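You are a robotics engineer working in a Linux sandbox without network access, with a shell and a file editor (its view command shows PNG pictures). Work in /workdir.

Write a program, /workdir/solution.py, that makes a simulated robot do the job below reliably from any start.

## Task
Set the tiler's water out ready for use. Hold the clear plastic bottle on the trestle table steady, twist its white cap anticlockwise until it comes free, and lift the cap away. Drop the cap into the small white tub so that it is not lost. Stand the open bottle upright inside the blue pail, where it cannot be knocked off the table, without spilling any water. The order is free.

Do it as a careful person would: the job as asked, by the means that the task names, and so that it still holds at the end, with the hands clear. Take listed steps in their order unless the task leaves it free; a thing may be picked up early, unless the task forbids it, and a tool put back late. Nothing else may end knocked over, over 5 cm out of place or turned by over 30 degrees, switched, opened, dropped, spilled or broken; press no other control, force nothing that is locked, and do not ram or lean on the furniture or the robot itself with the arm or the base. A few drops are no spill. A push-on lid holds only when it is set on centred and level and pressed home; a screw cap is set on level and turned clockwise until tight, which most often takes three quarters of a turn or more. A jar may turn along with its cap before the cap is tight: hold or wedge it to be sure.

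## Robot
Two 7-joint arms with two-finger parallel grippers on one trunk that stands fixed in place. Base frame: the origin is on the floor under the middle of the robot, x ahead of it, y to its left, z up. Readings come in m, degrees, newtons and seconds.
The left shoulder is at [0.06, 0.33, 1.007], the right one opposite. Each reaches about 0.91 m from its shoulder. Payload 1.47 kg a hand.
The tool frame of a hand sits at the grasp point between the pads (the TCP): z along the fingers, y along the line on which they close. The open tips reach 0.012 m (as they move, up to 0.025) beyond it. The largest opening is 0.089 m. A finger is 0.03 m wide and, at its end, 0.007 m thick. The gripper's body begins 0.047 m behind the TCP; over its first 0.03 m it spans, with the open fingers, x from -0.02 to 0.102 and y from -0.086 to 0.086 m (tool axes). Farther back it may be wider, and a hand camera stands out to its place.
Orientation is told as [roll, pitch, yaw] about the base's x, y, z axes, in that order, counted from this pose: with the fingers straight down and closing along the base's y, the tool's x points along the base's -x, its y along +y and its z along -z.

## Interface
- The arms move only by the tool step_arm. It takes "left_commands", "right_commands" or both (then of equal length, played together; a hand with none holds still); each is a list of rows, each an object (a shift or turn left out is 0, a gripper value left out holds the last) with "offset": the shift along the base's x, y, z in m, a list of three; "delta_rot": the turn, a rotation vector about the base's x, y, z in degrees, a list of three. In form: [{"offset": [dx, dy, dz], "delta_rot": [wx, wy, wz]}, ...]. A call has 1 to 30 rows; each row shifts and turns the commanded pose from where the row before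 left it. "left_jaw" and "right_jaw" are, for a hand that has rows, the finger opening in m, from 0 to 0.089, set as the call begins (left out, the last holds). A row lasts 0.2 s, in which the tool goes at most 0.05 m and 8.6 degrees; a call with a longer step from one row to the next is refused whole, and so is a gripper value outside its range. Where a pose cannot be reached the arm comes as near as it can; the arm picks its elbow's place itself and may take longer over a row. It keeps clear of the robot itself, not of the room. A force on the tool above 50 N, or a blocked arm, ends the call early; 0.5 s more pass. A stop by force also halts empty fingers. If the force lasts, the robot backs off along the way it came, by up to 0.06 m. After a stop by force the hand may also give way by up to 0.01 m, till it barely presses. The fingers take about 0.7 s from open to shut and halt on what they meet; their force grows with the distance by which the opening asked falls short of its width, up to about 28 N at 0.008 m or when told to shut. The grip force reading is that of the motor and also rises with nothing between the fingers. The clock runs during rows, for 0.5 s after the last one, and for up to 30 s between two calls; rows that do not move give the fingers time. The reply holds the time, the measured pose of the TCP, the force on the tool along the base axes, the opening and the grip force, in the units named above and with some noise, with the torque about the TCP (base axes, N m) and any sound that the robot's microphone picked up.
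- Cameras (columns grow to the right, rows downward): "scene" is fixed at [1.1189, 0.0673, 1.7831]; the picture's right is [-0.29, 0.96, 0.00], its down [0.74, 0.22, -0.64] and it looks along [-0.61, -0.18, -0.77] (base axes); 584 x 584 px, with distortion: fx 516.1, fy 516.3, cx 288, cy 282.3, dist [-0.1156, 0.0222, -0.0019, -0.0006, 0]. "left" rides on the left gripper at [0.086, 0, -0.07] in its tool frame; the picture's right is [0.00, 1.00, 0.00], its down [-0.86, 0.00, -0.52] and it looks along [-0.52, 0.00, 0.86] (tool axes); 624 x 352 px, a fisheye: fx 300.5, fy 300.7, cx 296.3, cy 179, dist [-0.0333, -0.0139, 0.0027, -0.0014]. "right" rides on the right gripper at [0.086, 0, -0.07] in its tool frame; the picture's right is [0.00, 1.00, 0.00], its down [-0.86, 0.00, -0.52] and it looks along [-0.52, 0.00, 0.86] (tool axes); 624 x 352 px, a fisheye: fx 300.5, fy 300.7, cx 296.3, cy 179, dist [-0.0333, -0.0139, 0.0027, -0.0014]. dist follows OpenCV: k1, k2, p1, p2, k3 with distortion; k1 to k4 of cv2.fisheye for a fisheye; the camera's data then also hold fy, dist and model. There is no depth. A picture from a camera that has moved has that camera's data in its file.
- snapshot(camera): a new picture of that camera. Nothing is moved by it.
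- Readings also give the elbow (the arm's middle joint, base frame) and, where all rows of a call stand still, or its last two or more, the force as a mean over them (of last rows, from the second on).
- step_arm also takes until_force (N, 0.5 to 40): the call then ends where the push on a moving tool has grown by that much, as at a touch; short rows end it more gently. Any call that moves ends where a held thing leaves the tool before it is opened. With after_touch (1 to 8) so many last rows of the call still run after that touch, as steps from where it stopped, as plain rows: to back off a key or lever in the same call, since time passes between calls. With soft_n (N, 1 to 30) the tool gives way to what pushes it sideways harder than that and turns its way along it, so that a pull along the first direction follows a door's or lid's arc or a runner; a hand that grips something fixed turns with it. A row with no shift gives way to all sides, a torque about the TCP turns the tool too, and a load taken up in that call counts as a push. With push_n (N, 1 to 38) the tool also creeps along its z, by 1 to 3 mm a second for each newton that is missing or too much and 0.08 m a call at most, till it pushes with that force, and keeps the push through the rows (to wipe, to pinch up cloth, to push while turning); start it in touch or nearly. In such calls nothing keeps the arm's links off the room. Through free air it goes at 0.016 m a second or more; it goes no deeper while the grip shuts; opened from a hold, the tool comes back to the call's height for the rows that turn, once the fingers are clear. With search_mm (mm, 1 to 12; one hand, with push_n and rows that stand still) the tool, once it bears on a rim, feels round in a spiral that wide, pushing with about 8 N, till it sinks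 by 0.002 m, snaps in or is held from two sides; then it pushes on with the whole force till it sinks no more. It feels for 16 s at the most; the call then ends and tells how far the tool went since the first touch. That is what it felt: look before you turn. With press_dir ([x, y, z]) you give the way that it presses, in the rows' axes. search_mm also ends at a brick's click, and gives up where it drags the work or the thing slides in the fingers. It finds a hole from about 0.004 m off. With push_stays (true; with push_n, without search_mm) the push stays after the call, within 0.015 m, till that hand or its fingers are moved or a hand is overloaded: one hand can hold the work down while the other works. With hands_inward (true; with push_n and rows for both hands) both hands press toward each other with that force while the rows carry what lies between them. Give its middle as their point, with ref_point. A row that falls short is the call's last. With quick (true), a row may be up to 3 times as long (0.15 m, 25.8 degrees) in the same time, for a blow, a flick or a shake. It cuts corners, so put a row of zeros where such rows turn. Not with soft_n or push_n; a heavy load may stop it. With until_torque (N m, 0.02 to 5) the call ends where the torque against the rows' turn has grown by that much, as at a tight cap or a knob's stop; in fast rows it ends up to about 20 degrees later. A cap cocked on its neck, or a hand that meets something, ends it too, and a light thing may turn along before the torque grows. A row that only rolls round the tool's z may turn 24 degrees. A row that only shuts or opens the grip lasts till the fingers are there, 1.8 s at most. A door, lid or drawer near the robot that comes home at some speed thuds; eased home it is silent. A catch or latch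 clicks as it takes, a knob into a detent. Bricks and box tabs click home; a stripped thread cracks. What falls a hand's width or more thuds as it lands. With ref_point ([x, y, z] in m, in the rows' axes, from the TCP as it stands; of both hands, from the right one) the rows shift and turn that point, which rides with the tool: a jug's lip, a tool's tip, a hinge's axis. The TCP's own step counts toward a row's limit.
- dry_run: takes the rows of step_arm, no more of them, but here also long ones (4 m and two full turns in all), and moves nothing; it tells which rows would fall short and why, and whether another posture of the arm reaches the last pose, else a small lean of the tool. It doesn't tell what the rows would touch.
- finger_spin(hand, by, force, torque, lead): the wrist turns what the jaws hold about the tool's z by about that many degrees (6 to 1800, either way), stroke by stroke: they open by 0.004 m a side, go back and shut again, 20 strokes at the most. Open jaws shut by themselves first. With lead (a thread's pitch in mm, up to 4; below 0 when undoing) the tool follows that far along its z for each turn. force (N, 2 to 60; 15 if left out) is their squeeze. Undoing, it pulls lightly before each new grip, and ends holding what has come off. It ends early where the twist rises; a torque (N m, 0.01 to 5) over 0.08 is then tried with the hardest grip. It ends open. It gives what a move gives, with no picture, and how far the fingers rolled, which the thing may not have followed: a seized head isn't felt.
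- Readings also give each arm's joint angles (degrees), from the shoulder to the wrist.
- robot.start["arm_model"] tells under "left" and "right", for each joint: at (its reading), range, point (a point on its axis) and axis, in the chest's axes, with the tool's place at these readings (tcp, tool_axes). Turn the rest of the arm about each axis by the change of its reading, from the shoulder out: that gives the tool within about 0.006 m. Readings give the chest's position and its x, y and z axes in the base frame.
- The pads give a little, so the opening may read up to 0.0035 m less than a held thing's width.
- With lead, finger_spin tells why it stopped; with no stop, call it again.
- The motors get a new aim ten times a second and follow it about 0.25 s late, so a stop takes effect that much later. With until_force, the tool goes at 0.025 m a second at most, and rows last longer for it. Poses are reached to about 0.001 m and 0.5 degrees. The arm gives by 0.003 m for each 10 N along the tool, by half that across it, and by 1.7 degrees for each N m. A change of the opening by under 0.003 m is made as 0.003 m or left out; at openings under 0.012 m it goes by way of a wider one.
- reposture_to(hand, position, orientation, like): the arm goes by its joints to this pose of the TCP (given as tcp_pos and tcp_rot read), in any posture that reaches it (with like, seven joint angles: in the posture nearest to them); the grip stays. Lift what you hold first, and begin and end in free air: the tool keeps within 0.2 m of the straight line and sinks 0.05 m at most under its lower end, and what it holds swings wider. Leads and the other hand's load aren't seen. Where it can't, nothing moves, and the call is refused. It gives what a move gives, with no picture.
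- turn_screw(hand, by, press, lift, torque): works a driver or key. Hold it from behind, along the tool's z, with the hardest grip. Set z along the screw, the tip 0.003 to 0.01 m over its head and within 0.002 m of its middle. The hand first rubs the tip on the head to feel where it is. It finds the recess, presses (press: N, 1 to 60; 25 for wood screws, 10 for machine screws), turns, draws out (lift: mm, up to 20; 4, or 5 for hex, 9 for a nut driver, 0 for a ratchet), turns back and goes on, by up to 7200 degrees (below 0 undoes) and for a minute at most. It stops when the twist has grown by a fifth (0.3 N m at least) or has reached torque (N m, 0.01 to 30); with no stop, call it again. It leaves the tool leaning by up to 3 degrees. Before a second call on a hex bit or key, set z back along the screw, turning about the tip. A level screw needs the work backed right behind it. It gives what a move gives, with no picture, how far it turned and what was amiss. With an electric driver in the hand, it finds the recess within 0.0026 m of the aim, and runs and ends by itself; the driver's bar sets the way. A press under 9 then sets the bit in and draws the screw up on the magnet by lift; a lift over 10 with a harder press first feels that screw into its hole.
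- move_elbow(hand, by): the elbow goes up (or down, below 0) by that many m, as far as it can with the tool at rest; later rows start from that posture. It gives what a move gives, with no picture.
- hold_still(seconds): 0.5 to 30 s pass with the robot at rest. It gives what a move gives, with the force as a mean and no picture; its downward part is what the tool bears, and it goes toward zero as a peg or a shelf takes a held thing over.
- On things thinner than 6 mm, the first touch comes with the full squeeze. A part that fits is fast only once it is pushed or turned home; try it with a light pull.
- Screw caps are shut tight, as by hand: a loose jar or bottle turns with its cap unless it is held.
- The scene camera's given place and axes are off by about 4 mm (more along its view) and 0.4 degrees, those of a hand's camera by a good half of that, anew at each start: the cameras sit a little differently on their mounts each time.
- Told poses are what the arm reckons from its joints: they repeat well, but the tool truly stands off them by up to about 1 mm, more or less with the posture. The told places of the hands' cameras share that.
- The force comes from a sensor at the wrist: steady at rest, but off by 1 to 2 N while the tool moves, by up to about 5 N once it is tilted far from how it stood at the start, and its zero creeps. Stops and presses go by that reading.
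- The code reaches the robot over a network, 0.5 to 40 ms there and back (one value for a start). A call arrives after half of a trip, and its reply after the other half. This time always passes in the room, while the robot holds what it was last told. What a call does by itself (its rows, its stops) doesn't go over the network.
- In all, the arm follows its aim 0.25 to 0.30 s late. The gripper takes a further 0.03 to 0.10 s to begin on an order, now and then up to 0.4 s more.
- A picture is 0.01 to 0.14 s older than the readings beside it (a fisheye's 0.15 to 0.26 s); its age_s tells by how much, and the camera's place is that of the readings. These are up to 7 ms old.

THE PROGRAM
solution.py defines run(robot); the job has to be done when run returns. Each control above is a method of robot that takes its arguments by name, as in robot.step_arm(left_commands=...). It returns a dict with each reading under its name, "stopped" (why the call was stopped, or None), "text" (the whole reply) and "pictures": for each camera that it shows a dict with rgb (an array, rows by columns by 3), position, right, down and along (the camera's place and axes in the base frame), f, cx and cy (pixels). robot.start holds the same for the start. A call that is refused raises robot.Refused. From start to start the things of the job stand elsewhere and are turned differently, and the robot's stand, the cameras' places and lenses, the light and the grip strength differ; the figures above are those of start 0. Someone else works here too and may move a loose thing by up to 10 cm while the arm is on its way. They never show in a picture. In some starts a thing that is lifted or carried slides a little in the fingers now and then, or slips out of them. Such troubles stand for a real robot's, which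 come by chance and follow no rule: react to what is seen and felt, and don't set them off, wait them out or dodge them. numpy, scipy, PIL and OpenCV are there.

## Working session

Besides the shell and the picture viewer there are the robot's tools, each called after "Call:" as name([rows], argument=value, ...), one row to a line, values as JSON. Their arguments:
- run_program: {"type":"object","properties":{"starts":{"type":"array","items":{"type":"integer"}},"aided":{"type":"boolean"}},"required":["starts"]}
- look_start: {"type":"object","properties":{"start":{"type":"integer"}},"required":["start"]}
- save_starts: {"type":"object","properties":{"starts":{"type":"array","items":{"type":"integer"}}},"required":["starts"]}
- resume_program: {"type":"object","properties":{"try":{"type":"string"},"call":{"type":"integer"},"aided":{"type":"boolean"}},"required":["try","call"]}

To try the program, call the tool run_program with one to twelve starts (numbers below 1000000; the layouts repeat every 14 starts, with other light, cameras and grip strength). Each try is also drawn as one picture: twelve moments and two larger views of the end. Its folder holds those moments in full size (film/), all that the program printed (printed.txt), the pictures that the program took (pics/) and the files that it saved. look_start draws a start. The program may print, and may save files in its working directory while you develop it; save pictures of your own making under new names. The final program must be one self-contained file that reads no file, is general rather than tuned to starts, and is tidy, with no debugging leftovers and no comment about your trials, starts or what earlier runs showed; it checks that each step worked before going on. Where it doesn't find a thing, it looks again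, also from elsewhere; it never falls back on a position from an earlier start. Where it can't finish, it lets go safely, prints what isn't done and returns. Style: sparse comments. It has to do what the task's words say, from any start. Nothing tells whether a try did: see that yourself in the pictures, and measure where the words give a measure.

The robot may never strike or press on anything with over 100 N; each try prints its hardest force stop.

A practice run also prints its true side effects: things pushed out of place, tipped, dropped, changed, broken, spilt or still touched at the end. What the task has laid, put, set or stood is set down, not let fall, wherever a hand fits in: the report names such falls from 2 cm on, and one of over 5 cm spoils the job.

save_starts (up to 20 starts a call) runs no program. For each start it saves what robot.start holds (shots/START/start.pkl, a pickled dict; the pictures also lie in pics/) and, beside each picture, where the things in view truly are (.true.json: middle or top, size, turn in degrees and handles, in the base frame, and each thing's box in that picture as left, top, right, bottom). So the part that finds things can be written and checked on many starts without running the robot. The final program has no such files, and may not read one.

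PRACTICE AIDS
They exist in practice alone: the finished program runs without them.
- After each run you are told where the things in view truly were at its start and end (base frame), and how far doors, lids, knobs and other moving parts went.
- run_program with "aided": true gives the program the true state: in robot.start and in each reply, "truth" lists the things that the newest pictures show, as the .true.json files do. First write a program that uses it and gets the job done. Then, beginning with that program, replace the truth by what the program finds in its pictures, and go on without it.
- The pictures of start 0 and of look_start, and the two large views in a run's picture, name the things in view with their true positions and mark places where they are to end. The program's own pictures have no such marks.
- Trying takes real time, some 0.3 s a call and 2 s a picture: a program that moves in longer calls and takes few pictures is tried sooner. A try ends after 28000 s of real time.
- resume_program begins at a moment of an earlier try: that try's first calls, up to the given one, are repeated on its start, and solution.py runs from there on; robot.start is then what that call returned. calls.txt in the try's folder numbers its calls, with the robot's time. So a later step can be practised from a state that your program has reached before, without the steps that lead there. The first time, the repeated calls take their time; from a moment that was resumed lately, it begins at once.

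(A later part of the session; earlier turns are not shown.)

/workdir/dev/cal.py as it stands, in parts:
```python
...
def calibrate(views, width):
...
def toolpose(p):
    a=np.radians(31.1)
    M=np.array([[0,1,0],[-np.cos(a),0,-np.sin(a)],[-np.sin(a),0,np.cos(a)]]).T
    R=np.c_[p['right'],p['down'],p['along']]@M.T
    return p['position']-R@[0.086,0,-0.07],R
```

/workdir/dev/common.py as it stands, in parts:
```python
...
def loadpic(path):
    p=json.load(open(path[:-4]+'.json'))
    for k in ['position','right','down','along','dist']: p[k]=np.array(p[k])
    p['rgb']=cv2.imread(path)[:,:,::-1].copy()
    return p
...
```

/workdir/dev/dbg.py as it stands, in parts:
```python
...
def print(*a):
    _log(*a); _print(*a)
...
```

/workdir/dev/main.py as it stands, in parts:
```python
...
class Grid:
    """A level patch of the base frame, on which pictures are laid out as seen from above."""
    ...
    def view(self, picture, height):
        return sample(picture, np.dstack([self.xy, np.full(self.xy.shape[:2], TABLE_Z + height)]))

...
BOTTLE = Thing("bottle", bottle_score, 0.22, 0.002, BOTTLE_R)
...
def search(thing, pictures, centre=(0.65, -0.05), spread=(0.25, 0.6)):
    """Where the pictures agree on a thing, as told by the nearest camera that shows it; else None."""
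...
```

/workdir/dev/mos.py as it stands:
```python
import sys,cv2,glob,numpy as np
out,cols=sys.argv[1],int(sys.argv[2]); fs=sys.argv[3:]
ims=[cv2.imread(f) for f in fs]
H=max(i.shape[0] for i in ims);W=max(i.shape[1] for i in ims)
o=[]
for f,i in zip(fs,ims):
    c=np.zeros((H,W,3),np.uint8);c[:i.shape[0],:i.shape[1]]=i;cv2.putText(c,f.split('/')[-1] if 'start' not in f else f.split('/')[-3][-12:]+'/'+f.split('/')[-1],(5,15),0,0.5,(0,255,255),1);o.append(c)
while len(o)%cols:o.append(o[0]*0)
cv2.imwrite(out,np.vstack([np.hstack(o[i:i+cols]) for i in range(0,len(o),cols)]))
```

```bash
cd /workdir; cp dev/main.py dev/main_v1.py; grep -B9 -A3 "^Setback" runs/014_start21/log.txt | cut -c1-230; echo; grep -h "STOP\|HEARD" runs/014_*/log.txt | grep -v "set_down.*as much\|come off" | cut -c1-260; echo; for d in runs/014_*; do echo $d $(grep "set_down.*STOP" $d/log.txt | sed 's/.* l \[[^,]*, [^,]*, \([0-9.]*\)\].*/\1/') maxg $(grep -o " l .* g[0-9.]* q" $d/log.txt | grep -o "g[0-9.]*" | tr -d g | sort -n | tail -1) $(tail -1 $d/log.txt); done
```

```text
#54 t=97.0 drop_cap>sees_cap_in_tub  r [0.6079, -0.4542, 0.8812] [0.2, 0.1, -37.8] F[-0.3, 0.0, -0.3] w0.05 g0.0 q[8, 24, -24, 102, 12, 56, -163] | F[0.3, 0.0, -4.3] g14.9
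  #56 snap right
    see cap [ 0.6034 -0.457 ] max [0.95] err [-1.6 -0. ]
#57 t=99.1 drop_cap>withdraw_right  r [0.6073, -0.4546, 0.9251] [-0.2, -0.2, -37.8] F[0.0, -0.4, -0.6] w0.05 g0.0 q[8, 21, -24, 99, 9, 62, -161] | F[0.3, -0.2, -4.2] g15.5
#58 t=101.0 drop_cap>withdraw_right  r [0.6083, -0.4532, 1.083] [-0.1, -0.2, -37.8] F[-0.3, 0.5, -0.9] w0.05 g0.0 q[5, 19, -23, 75, 7, 87, -159] | F[0.0, 0.0, -4.0] g15.3
#59 t=103.3 drop_cap>withdraw_right  r [0.4199, -0.3295, 1.1199] [0.0, -0.2, -10.0] F[0.0, 0.0, -0.6] w0.05 g0.0 q[19, -23, -14, 114, -6, 89, -164] | F[0.5, 0.4, -4.6] g15.5
#60 t=104.8 drop_cap>withdraw_right  r [0.4201, -0.3296, 1.1199] [0.0, -0.2, -10.0] F[-0.1, -0.2, -0.9] w0.0889 g0.1 q[19, -23, -14, 114, -6, 89, -164] | F[0.6, 0.1, -4.5] g15.9
      TRUE water bottle [0.661, -0.192, 0.882] -> [0.667, -0.196, 0.882] tilt 0
#61 t=107.3 stand_in_pail>carry  l [0.6568, -0.1892, 1.0227] [1.6, 82.1, 140.3] F[0.4, 0.1, 0.7] w0.0749 g0.0 q[28, 47, 20, 91, 6, -39, -19] | F[0.1, -0.1, -0.9] g0.0 STOP stopped in row 11 (left hand): the held thing left the too
Setback: the bottle slipped from the fingers.
#62 t=108.7 withdraw_left  l [0.6571, -0.189, 1.0224] [1.5, 82.1, 140.2] F[0.3, -0.1, 0.4] w0.0889 g0.0 q[28, 47, 20, 91, 6, -39, -19] | F[0.0, -0.4, -0.8] g0.0
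#63 t=109.4 withdraw_left  l [0.6544, -0.1872, 1.0226] [1.5, 82.2, 140.3] F[0.7, 0.0, 0.5] w0.0889 g0.2 q[28, 46, 21, 92, 6, -40, -18] | F[0.0, -0.1, -0.8] g0.0
#64 t=111.0 withdraw_left  l [0.5891, -0.1297, 1.0225] [1.6, 82.2, 140.3] F[0.3, -0.1, 0.1] w0.0889 g0.1 q[23, 34, 23, 116, 4, -50, -14] | F[0.0, 0.1, -0.8] g0.1

#61 t=107.3 stand_in_pail>carry  l [0.6568, -0.1892, 1.0227] [1.6, 82.1, 140.3] F[0.4, 0.1, 0.7] w0.0749 g0.0 q[28, 47, 20, 91, 6, -39, -19] | F[0.1, -0.1, -0.9] g0.0 STOP stopped in row 11 (left hand): the held thing left the tool; the commanded pose is now t

runs/014_start14 0.9015 0.9057 maxg 17.1 edge 0.518132032140797 cal [1. 2. 0.3] [2.3 0.7 4. ]
runs/014_start15 0.9005 0.9005 0.9046 0.9046 maxg 14.8 edge 0.5177104663954898 cal [-0.3 0.3 -4. ] [-1. -1. 2.3]
runs/014_start17 0.9013 0.9052 maxg 15.0 edge 0.5180945607924445 cal [ 1.7 0.7 -5.3] [-0.7 -1. 3.4]
runs/014_start18 0.9012 0.9178 maxg 11.9 edge 0.5656136908608801 cal [-3.4 3.7 3.3] [ 1.3 -1. 0.7]
runs/014_start19 0.9014 0.9045 maxg 14.8 edge 0.517767128754465 cal [ 0.3 -2.6 0.7] [-1.3 0.3 -2.7]
runs/014_start20 0.9022 0.9103 maxg 14.8 edge 0.5798706115078325 cal [ 0.4 -1. 1.3] [4. 3. 0.]
runs/014_start21 0.9008 0.9061 maxg 16.2 edge 0.5155540640657519 cal [ 1.3 0.3 -4. ] [ 2. 2.4 -1. ]
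runs/014_start22 0.9047 maxg 11.9 edge 0.5263769366789048 cal [ 3. 1.6 -3. ] [ 0. -0.7 -0.7]
runs/014_start23 0.905 maxg 16.7 edge 0.47633128145560993 cal [-0.7 -1.3 -2.6] [-1. 1.3 3.3]
runs/014_start24 0.9008 0.9158 0.916 maxg 14.7 edge 0.5167250485716934 cal [ 0. -1.6 -2. ] [-2.3 3. 2.6]
runs/014_start25 0.9045 maxg 12.7 edge 0.5196109536695084 cal [ 1. 0.3 -2.7] [ 2. 2. -1.7]
runs/014_start27 0.9041 maxg 16.0 edge 0.4686535610386401 cal [-1. -0.7 -5.3] [ 0. 0.6 -2.3]
```

```bash
cd /workdir; cat > dev/stats.py <<'E'
import sys,re,glob,numpy as np
S={}
for f in sys.argv[1:]:
    ctx='';n=0
    for l in open(f):
        m=re.match(r'#\d+ t=\S+ (\S*) ',l)
        if m: 
            if m.group(1)!=ctx: n=0
            ctx=m.group(1)
        m=re.match(r'\s+see (\w+) (None|\[.*?\]) max \[(.*?)\](?: err \[(.*)\])?',l)
        if m:
            n+=1; sc=[float(x) for x in m.group(3).split(',')]
            e=np.linalg.norm([float(x) for x in m.group(4).split()]) if m.group(4) else np.nan
            S.setdefault((ctx.split('>')[-1],n,m.group(1)),[]).append((max(sc),e,m.group(2)=='None'))
for k,v in S.items():
    v=np.array(v,float); e=v[:,1][~np.isnan(v[:,1])]
    print(k,len(v),'none',int(v[:,2].sum()),'score',np.sort(v[:,0])[:4],np.median(v[:,0]),'err',np.sort(e)[-3:].round(1),np.median(e).round(1) if len(e) else '')
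E
python3 dev/stats.py runs/014_*/log.txt
```

```text
('survey', 1, 'tub') 13 none 0 score [0.83 0.85 0.85 0.87] 0.88 err [2.2 2.6 2.6] 1.7
('survey', 2, 'pail') 13 none 0 score [0.82 0.9  0.9  0.91] 0.92 err [3.1 3.2 4.7] 2.2
('survey', 3, 'bottle') 13 none 0 score [0.49 0.5  0.5  0.51] 0.55 err [4.3 5.3 5.5] 2.0
('take_bottle', 1, 'bottle') 13 none 0 score [0.31 0.36 0.4  0.4 ] 0.51 err [2.8 3.4 4.4] 1.6
('take_bottle', 2, 'bottle') 13 none 0 score [0.42 0.46 0.48 0.5 ] 0.56 err [2.6 3.2 5.9] 1.9
('take_bottle', 3, 'cap') 12 none 0 score [0.54 0.63 0.64 0.65] 0.7 err [2.7 4.7 7.1] 1.9
('take_bottle', 4, 'tub') 5 none 0 score [0.86 0.87 0.87 0.88] 0.87 err [1.2 1.9 2.3] 1.2
('take_bottle', 5, 'pail') 5 none 5 score [0.04 0.07 0.08 0.09] 0.08 err [] 
('unscrew', 1, 'cap') 12 none 0 score [0.73 0.73 0.75 0.77] 0.77 err [0.8 0.9 1.1] 0.7
('unscrew', 2, 'cap') 12 none 0 score [0.71 0.74 0.75 0.76] 0.775 err [1.6 1.8 1.9] 1.2
('drop_cap', 1, 'tub') 12 none 0 score [0.84 0.85 0.85 0.86] 0.865 err [2.  2.  2.6] 1.4
('drop_cap', 2, 'tub') 12 none 0 score [0.6  0.61 0.61 0.62] 0.63 err [1.4 1.7 2. ] 1.2
('sees_cap_in_tub', 1, 'cap') 12 none 0 score [0.93 0.94 0.94 0.95] 0.95 err [2.2 2.3 2.4] 1.9
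('watch_pail', 1, 'pail') 12 none 0 score [0.63 0.65 0.66 0.67] 0.68 err [3.  3.1 3.1] 2.0
('withdraw_left', 1, 'pail') 12 none 0 score [0.65 0.65 0.7  0.71] 0.735 err [2.9 3.3 5.1] 2.3
('withdraw_left', 2, 'bottle') 12 none 0 score [0.6  0.63 0.64 0.64] 0.64 err [2.7 3.  3.3] 1.9
('firm_up', 1, 'tub') 7 none 0 score [0.81 0.88 0.89 0.89] 0.89 err [2.5 2.5 2.6] 1.8
('firm_up', 2, 'pail') 7 none 6 score [0.01 0.02 0.04 0.11] 0.11 err [5.6] 5.6
```

```bash
cd /workdir; for d in runs/014_*; do echo $d $(grep -A12 "take_bottle reposture" $d/log.txt | grep "see \(bottle\|cap\)" | sed 's/.*max//' | tr '\n' ' ') $(grep "take_bottle " $d/log.txt | grep "w0.0[78][0-7]" | sed 's/.*F\(\[.*\] w.*\) q.*/\1/'); done; cd dev; cat > t8.py <<'E'
from common import loadpic
from main import *
import glob
for d in sorted(glob.glob('../runs/014_*')):
    P=[loadpic(glob.glob(d+f'/pics/0{k}.png')[0]) for k in('1[0-3]_left','1[3-7]_right')]
    b=search(BOTTLE,P)
    grid = Grid(b - [0.2, 0], (0.18, 0.2), 0.002)
    o=d[-8:]
    for pics in (P[:1],P[1:],P):
        views = (cv2.GaussianBlur(grid.view(picture, 0)[0], (0, 0), 1) for picture in pics)
        tot = sum(np.linalg.norm(np.median(np.gradient(view, axis=0), axis=1), axis=-1) for view in views)
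        x=grid.xy[:,0,0]; pk=[k for k in range(1,len(x)-1) if tot[k]>=tot[k-1] and tot[k]>tot[k+1]]
        pk=sorted(pk,key=lambda k:-tot[k])[:3]
        o+=' | '+' '.join(f'{x[k]:.3f}:{tot[k]:.2f}' for k in pk)
    print(o)
E
python3 t8.py
```

```text
runs/014_start14 [0.58] err [-2.9 -1.8] [0.61] err [-4.2 -4.1] [0.82] err [-2.4 -6.7] [0.0, 1.3, 1.2] w0.082 g10.6
runs/014_start15 [0.61] err [-1.1 1.2] [0.63] err [-2. 0.6] [0.68] err [-0.1 0. ] [0.1, 0.0, 1.1] w0.0801 g7.8
runs/014_start17 [0.51] err [1.3 0.2] [0.56] err [0.4 0.8] [0.83] err [ 0.6 -0.7] [-2.2, -0.9, 2.5] w0.0816 g10.5
runs/014_start18 [0.57] err [ 3.8 -2.3] [0.58] err [ 1.8 -2.7] [0.54] err [ 2. -4.3] [-1.3, 1.0, 2.5] w0.0813 g8.4
runs/014_start19 [0.31] err [ 0.8 -1.9] [0.42] err [ 0.8 -1.7] [0.63] err [ 1.9 -1.9]
runs/014_start20 [0.57] err [-0.5 -1.5] [0.59] err [-1.3 -1.7] [0.65] err [-1.2 -2.4] [-0.7, 0.4, 2.4] w0.0813 g10.3
runs/014_start21 [0.46] err [ 0.5 -2.3] [0.53] err [-0.2 -2. ] [0.71] err [-0.2 -2.2] [0.44] err [ 0.7 -1.8] [0.52] err [ 0.3 -1.3] [0.1, 1.7, 3.0] w0.0803 g9.6
runs/014_start22 [0.55] err [ 0.8 -1.4] [0.57] err [-0. -0.4] [0.82] err [ 0. -0.9] [-0.2, 1.0, 1.7] w0.0805 g6.4
runs/014_start23 [0.52] err [ 1. -0.5] [0.57] err [0.8 0. ] [0.75] err [ 0.3 -0.8] [-1.4, 1.4, 2.8] w0.0812 g10.2
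runs/014_start24 [0.4] err [ 0.1 -1.1] [0.5] err [-1. -1.1] [0.69] err [-0.4 -1.5] [-0.1, 2.7, 2.6] w0.0816 g10.4
runs/014_start25 [0.4] err [-1.4 0.4] [0.48] err [-1.9 0.3] [0.84] err [-1.3 -1. ] [-0.7, 2.6, 0.9] w0.0805 g8.6
runs/014_start27 [0.36] err [-2.3 1.6] [0.46] err [-2.3 1.3] [0.64] err [-2.3 0.9] [-0.4, 1.0, 0.1] w0.0803 g9.8
_start14 | 0.240:0.22 0.518:0.12 0.528:0.10 | 0.320:0.50 0.524:0.23 0.534:0.13 | 0.320:0.50 0.524:0.24 0.240:0.22
_start15 | 0.242:0.43 0.516:0.11 0.528:0.07 | 0.518:0.21 0.530:0.10 0.318:0.06 | 0.242:0.43 0.518:0.32 0.530:0.17
_start17 | 0.516:0.10 0.528:0.09 0.244:0.05 | 0.322:0.49 0.520:0.20 0.532:0.09 | 0.322:0.49 0.520:0.23 0.530:0.13
_start18 | 0.562:0.13 0.578:0.09 0.666:0.02 | 0.322:0.44 0.568:0.20 0.582:0.09 | 0.322:0.45 0.566:0.27 0.580:0.14
_start19 | 0.520:0.08 0.532:0.07 0.278:0.01 | 0.324:0.46 0.516:0.20 0.528:0.08 | 0.324:0.46 0.516:0.23 0.528:0.10
_start20 | 0.565:0.11 0.581:0.10 0.615:0.01 | 0.571:0.20 0.583:0.10 0.619:0.01 | 0.569:0.25 0.583:0.17 0.619:0.02
_start21 | 0.528:0.09 0.514:0.05 0.636:0.02 | 0.320:0.45 0.518:0.18 0.530:0.10 | 0.320:0.45 0.518:0.22 0.530:0.17
_start22 | 0.528:0.11 0.234:0.10 0.514:0.09 | 0.324:0.47 0.518:0.24 0.530:0.15 | 0.324:0.48 0.518:0.29 0.528:0.23
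_start23 | 0.476:0.14 0.466:0.12 0.218:0.09 | 0.322:0.44 0.470:0.23 0.480:0.11 | 0.322:0.44 0.468:0.29 0.478:0.20
_start24 | 0.528:0.08 0.514:0.07 0.564:0.02 | 0.322:0.59 0.518:0.20 0.528:0.09 | 0.322:0.59 0.518:0.25 0.528:0.17
_start25 | 0.532:0.08 0.238:0.08 0.520:0.07 | 0.324:0.48 0.520:0.21 0.532:0.10 | 0.324:0.48 0.520:0.27 0.532:0.18
_start27 | 0.477:0.14 0.467:0.11 0.231:0.03 | 0.321:0.50 0.467:0.21 0.477:0.10 | 0.321:0.51 0.467:0.32 0.477:0.24
```

```bash
cd /workdir; sed -n 1,34p runs/014_start14/log.txt | grep -v snap | cut -c1-170; cd dev; cat > t9.py <<'E'
from common import loadpic
import cal,glob,sys
from cal import *
cal.THICK=0.008
np.set_printoptions(precision=1,suppress=True)
for f in sorted(glob.glob('../runs/014_start14/pics/*_left.png')):
    p=loadpic(f); s,v=calibrate([(p,*toolpose(p))],0.0906); print(f[-12:],s*1000,v,p['age_s'] if 'age_s' in p else '')
E
python3 t9.py; cd ..; python3 dev/mos.py /tmp/m.png 2 $(ls runs/014_start14/pics/*_left.png | sed -n 2,6p)
```

```text
#1 t=2.0 prepare  r [0.4201, -0.3303, 1.1199] [0.0, -0.1, -10.2] F[0.4, 0.3, 0.1] w0.0888 g0.0 q[56, -32, -40, 112, -20, 93, -150] | F[-0.1, 0.3, -0.4] g0.0
#2 t=3.1 prepare  r [0.42, -0.3302, 1.1202] [0.0, -0.2, -10.2] F[-0.3, 0.2, 0.1] w0.0888 g0.0 q[56, -32, -40, 113, -20, 93, -150] | F[0.1, 0.1, -0.2] g0.2
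#5 t=5.3 prepare  l [0.3596, 0.1505, 1.2049] [0.0, 0.1, 0.1] F[0.5, 0.4, 0.0] w0.0888 g0.0 q[69, -22, -26, 96, -10, 104, -138] | F[0.0, 0.2, 0.1] g0.0
#6 t=6.5 prepare  l [0.3596, 0.1503, 1.205] [-0.1, 0.0, 0.1] F[0.5, 0.1, 0.1] w0.0888 g0.0 q[69, -22, -26, 96, -10, 104, -138] | F[-0.2, 0.1, 0.1] g0.1
#12 t=9.4 survey  r [0.4203, -0.3302, 1.1203] [0.1, 0.3, -9.7] F[-0.1, 0.2, -0.1] w0.0888 g0.1 q[57, -32, -40, 112, -19, 93, -150] | F[0.4, 0.1, 0.0] g0.1
    see tub [ 0.6082 -0.456 ] max [0.71, 0.66, 0.85] err [-0.8  1. ]
    see pail [0.6003 0.2549] max [0.93, 0.9, 0.48] err [1.3 2.9]
    see bottle [ 0.6041 -0.0201] max [0.67, 0.54, 0.52] err [-0.9 -0.1]
#15 t=14.9 take_bottle reposture_to l [0.4866, 0.0558, 1.1102] [0.0, 69.8, 147.4] F[0.5, 0.5, -1.2] w0.0888 g0.1 q[34, -21, 0, 154, 2, -22, -2] | F[-0.3, 0.2, 0.2] g0.1
    see bottle [ 0.6021 -0.0218] max [0.58] err [-2.9 -1.8]
#18 t=17.7 take_bottle  l [0.5265, 0.0273, 0.9991] [-0.6, 82.3, 146.2] F[1.0, 0.4, -1.8] w0.0888 g0.0 q[34, 18, -1, 148, 0, -68, 0] | F[0.0, 0.2, -0.1] g0.0
    see bottle [ 0.6008 -0.0241] max [0.61] err [-4.2 -4.1]
#21 t=20.5 take_bottle  l [0.5974, -0.0221, 0.9853] [-0.2, 81.8, 146.6] F[1.0, 0.7, -1.6] w0.0888 g0.0 q[34, 30, -1, 129, 0, -60, 0] | F[0.0, 0.3, -0.2] g0.0
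    see cap [ 0.6026 -0.0267] max [0.82] err [-2.4 -6.7]
#24 t=25.7 take_bottle  l [0.5967, -0.022, 0.9007] [0.2, 81.9, 147.0] F[0.9, 0.4, -1.7] w0.0888 g0.0 q[34, 44, 0, 124, 0, -70, 0] | F[0.0, 0.2, -0.3] g0.1
#26 t=28.6 take_bottle  l [0.5969, -0.0221, 0.9015] [-0.3, 82.1, 146.5] F[0.0, 1.3, 1.2] w0.082 g10.6 q[34, 44, 0, 124, 0, -70, 0] | F[0.1, 0.1, -0.1] g0.1
    see tub [ 0.6083 -0.456 ] max [0.86] err [-0.7  1. ]
    see pail None max [0.07]
      TRUE water bottle [0.606, -0.021, 0.882] -> [0.606, -0.02, 0.897] tilt 1
      TRUE lid [0.607, -0.021, 1.035] -> [0.606, -0.019, 1.05] tilt 1
#29 t=30.9 bring_within_reach>shift_bottle>carry  l [0.5968, -0.0218, 0.9164] [2.7, 81.9, 149.5] F[0.8, 0.3, -8.2] w0.0816 g10.0 q[33, 42, 0, 125, 0, -69, 0] | F[0.1, -0.
      TRUE lid [0.606, -0.019, 1.05] -> [0.6, -0.021, 1.052] tilt 1
#30 t=31.6 bring_within_reach>shift_bottle>carry  l [0.5916, -0.0235, 0.9185] [-1.5, 82.2, 144.8] F[1.1, 0.5, -8.2] w0.0816 g9.9 q[34, 41, 0, 126, 0, -69, 0] | F[0.2, 0.1
      TRUE water bottle [0.601, -0.022, 0.899] -> [0.602, -0.023, 0.882] tilt 0
      TRUE lid [0.6, -0.021, 1.052] -> [0.602, -0.023, 1.035] tilt 0
000_left.png [0.  1.7 0.4] 0.68707573 0.161
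009_left.png [0.  1.7 0.3] 0.6388428 0.187
012_left.png [0.  1.7 0.3] 0.641972 0.183
019_left.png [0.3 1.7 0.6] 0.8243301 0.18
022_left.png [0.3 1.7 0.6] 0.8317692 0.162
026_left.png [0.3 1.7 0.7] 0.8356579 0.185
089_left.png [0.3 1.7 0.7] 0.890172 0.157
```

View /tmp/m.png

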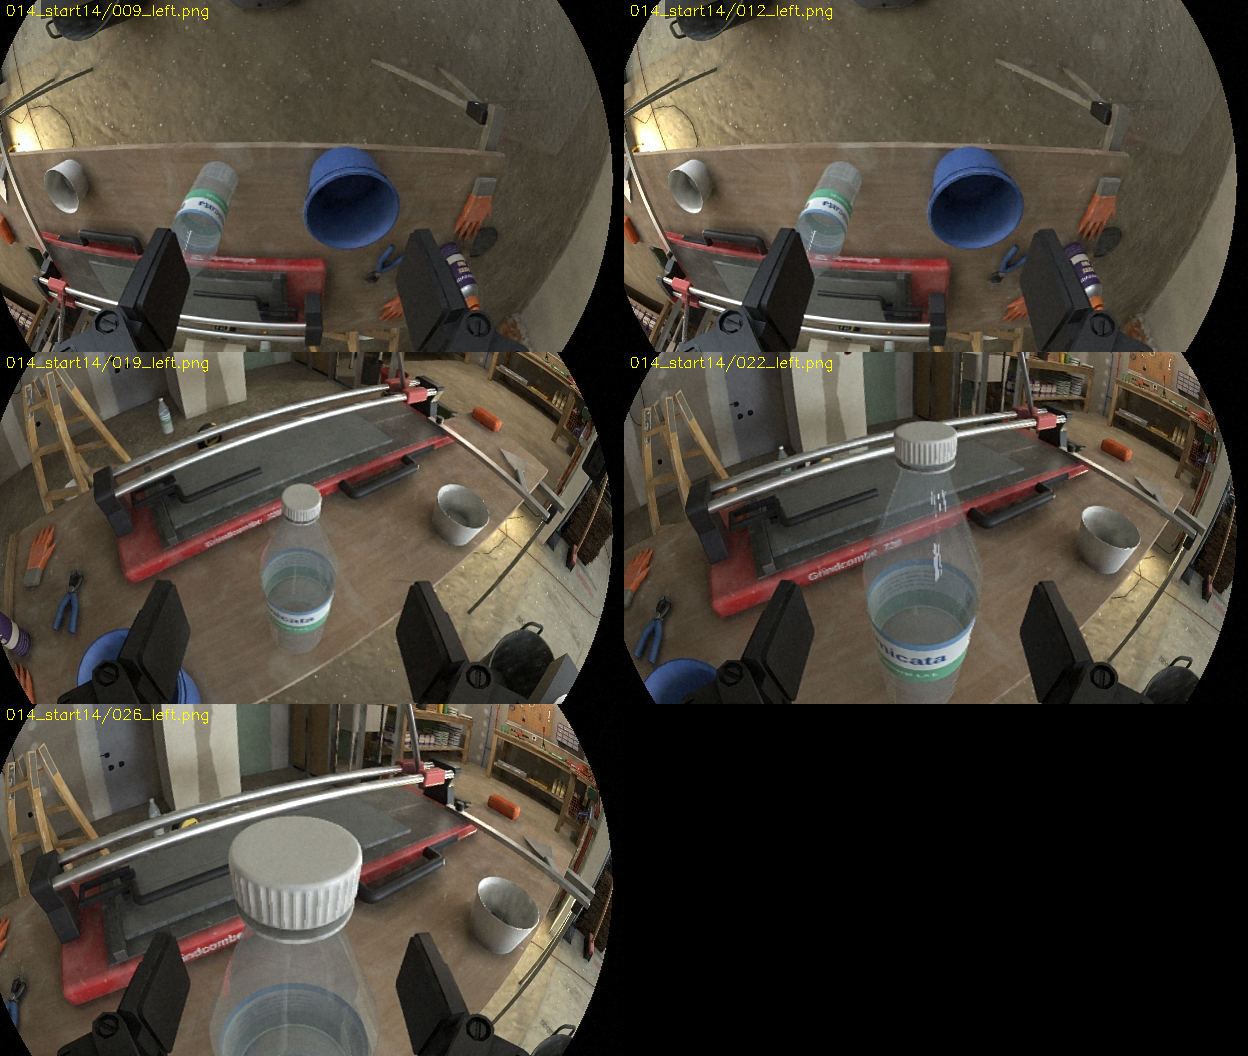

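```bash
cd /workdir; cat > dev/slides.py <<'E'
import sys,re,numpy as np
for f in sys.argv[1:]:
    lid=bot=None; o=[];b=[]
    for l in open(f):
        m=re.match(r'\s+TRUE (lid|water bottle) .* -> \[(.*)\] tilt (\S+)',l)
        if m:
            v=np.array(eval(m.group(2)))
            if m.group(1)=='lid': lid=v
            else: bot=v; tilt=m.group(3)
            continue
        m=re.match(r'#\d+ t=\S+ (\S*) .*?([lr]) \[(.*?)\]',l)
        if m:
            p=np.array(eval(m.group(3)))
            if m.group(2)=='r' and lid is not None and m.group(1) in('unscrew','drop_cap'): o.append(round((lid[2]-p[2])*1000))
            if m.group(2)=='l' and bot is not None and re.search('carry|set_down',m.group(1)): b.append(f"{m.group(1).split('>')[0][:2]}{m.group(1).split('>')[-1][:1]}{round((bot[2]-p[2])*1000+19)}/{tilt}")
            lid=bot=None
    print(f.split('/')[1],o,' '.join(b))
E
python3 dev/slides.py runs/014_*/log.txt; grep -n "" runs/014_start24/log.txt | sed -n '/stand_in_pail>carry/,$p' | head -16 | cut -c1-200
```

```text
014_start14 [-13, -12, -13, -12, -13, -44] brc0/1 brs0/0 stc-1/0 stc-1/1 sts0/1 sts-1/1
014_start15 [-14, -13, -13, -14, -14, -42] brc1/0 brc1/0 brs1/0 stc0/0 stc0/0 sts0/0 sts0/0
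014_start17 [-13, -13, -13, -13, -13, -43] brc0/0 brc0/0 brs0/0 stc-1/0 stc-1/0 sts0/0 sts0/0
014_start18 [-13, -13, -11, -8, -8, -43] brc0/0 brc0/0 brs0/0 stc0/0 stc-10/1 sts-13/2 sts-13/2
014_start19 [-13, -12, -13, -13, -12, -43] brc0/1 brc-1/1 brs0/0 stc-1/0 stc0/0 sts0/0 sts1/0
014_start20 [-11, -11, -11, -11, -7, -42] brc0/0 brc-1/1 brs-1/1 stc-1/0 stc-5/0 sts-6/0 sts-5/0
014_start21 [-14, -13, -13, -14, -13, -44] brc0/0 brs0/0 stc-122/0 stc0/2 stc-1/2 sts-1/3 sts0/2
014_start22 [-12, -12, -12, -12, -12, -43] stc0/0 stc0/0 sts0/0 sts0/0
014_start23 [-12, -12, -12, -12, -12, -43] stc-1/0 stc0/0 sts-1/0 sts0/0
014_start24 [-9, -10, -9, -10, -9, -43] brc0/0 brc-1/0 brs0/0 stc-1/0 stc-12/0 sts-11/0 sts-11/0
014_start25 [-13, -13, -13, -13, -13, -43] stc0/0 stc0/0 sts0/0 sts1/0
014_start27 [-11, -7, -3, -2, -3, -43] stc0/0 stc1/0 sts0/0 sts1/0
73:#61 t=110.6 stand_in_pail>carry  l [0.6182, -0.0746, 1.0745] [0.6, 82.1, 144.6] F[0.3, 1.2, -7.1] w0.0796 g13.7 q[39, 23, -4, 119, -1, -44, 2] | F[-0.1, 0.2, 0.2] g0.0
74:      TRUE water bottle [0.623, -0.078, 1.055] -> [0.627, 0.166, 1.043] tilt 0
75:#62 t=114.4 stand_in_pail>carry  l [0.6226, 0.1663, 1.0739] [-1.0, 82.0, 162.7] F[0.8, 1.0, -7.4] w0.0796 g13.4 q[27, 8, -12, 142, -1, -52, 2] | F[-0.2, 0.3, 0.1] g0.0
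76:#63 t=116.2 stand_in_pail>watch_pail  r [0.4906, -0.1153, 1.1057] [44.5, 0.1, -18.8] F[0.0, 0.2, 0.3] w0.0888 g0.1 q[30, -19, -15, 126, 41, 52, -166] | F[0.5, 1.1, -7.4] g12.8
77:  #65 snap right
78:    see pail [0.6263 0.1632] max [0.68] err [-0.7  0.2]
79:      TRUE water bottle [0.628, 0.165, 1.044] -> [0.627, 0.166, 0.898] tilt 0
80:#66 t=124.6 stand_in_pail>set_down  l [0.6218, 0.1666, 0.9281] [-0.6, 82.0, 163.1] F[0.5, 1.0, -7.2] w0.0796 g13.2 q[27, 36, -12, 138, 0, -75, 7] | F[0.2, 0.2, 0.0] g0.1
81:      TRUE water bottle [0.627, 0.166, 0.898] -> [0.627, 0.165, 0.886] tilt 0
82:#67 t=126.2 stand_in_pail>set_down  l [0.6227, 0.1662, 0.9158] [0.2, 82.2, 163.9] F[0.9, 0.9, -4.9] w0.0796 g13.3 q[27, 38, -12, 137, 0, -76, 7] | F[0.0, 0.3, -0.1] g0.1 STOP stopped in row 5 (left
83:#68 t=127.2 stand_in_pail>set_down  l [0.6221, 0.1659, 0.916] [-0.8, 82.2, 163.0] F[1.0, 1.3, -4.3] w0.0796 g13.7 q[27, 38, -12, 137, 0, -76, 7] | F[0.0, 0.3, 0.1] g0.2 STOP stopped in row 2 (left 
84:#69 t=128.0 stand_in_pail>set_down  l [0.6223, 0.1663, 0.9159] [0.2, 82.1, 163.9] F[0.2, 1.5, -2.5] w0.0796 g13.7 q[27, 38, -12, 137, 0, -76, 7] | F[-0.1, 0.2, 0.0] g0.1
85:#70 t=128.8 stand_in_pail>set_down  l [0.6223, 0.1664, 0.9159] [0.4, 82.1, 164.1] F[-0.1, 1.4, 0.1] w0.0796 g13.7 q[27, 38, -12, 137, 0, -76, 7] | F[0.1, 0.2, 0.1] g0.0
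86:#71 t=131.0 stand_in_pail>release_bottle>withdraw_left  l [0.6223, 0.1664, 0.9159] [0.3, 82.1, 164.0] F[0.3, 0.6, -0.6] w0.0888 g0.1 q[27, 38, -12, 137, 0, -76, 7] | F[0.0, 0.3, 0.1] g0.1
87:#72 t=133.3 stand_in_pail>release_bottle>withdraw_left  l [0.6193, 0.1664, 0.9834] [0.2, 82.0, 163.9] F[0.0, 1.0, -0.9] w0.0888 g0.1 q[27, 24, -12, 142, -1, -67, 5] | F[0.1, 0.4, 0.0] g0.0
88:#73 t=134.9 stand_in_pail>release_bottle>withdraw_left  l [0.5358, 0.1921, 0.9995] [0.4, 82.1, 164.1] F[0.5, 1.0, -0.7] w0.0888 g0.1 q[28, 12, -13, 159, -1, -73, 3] | F[0.0, 0.3, 0.2] g0.0
```

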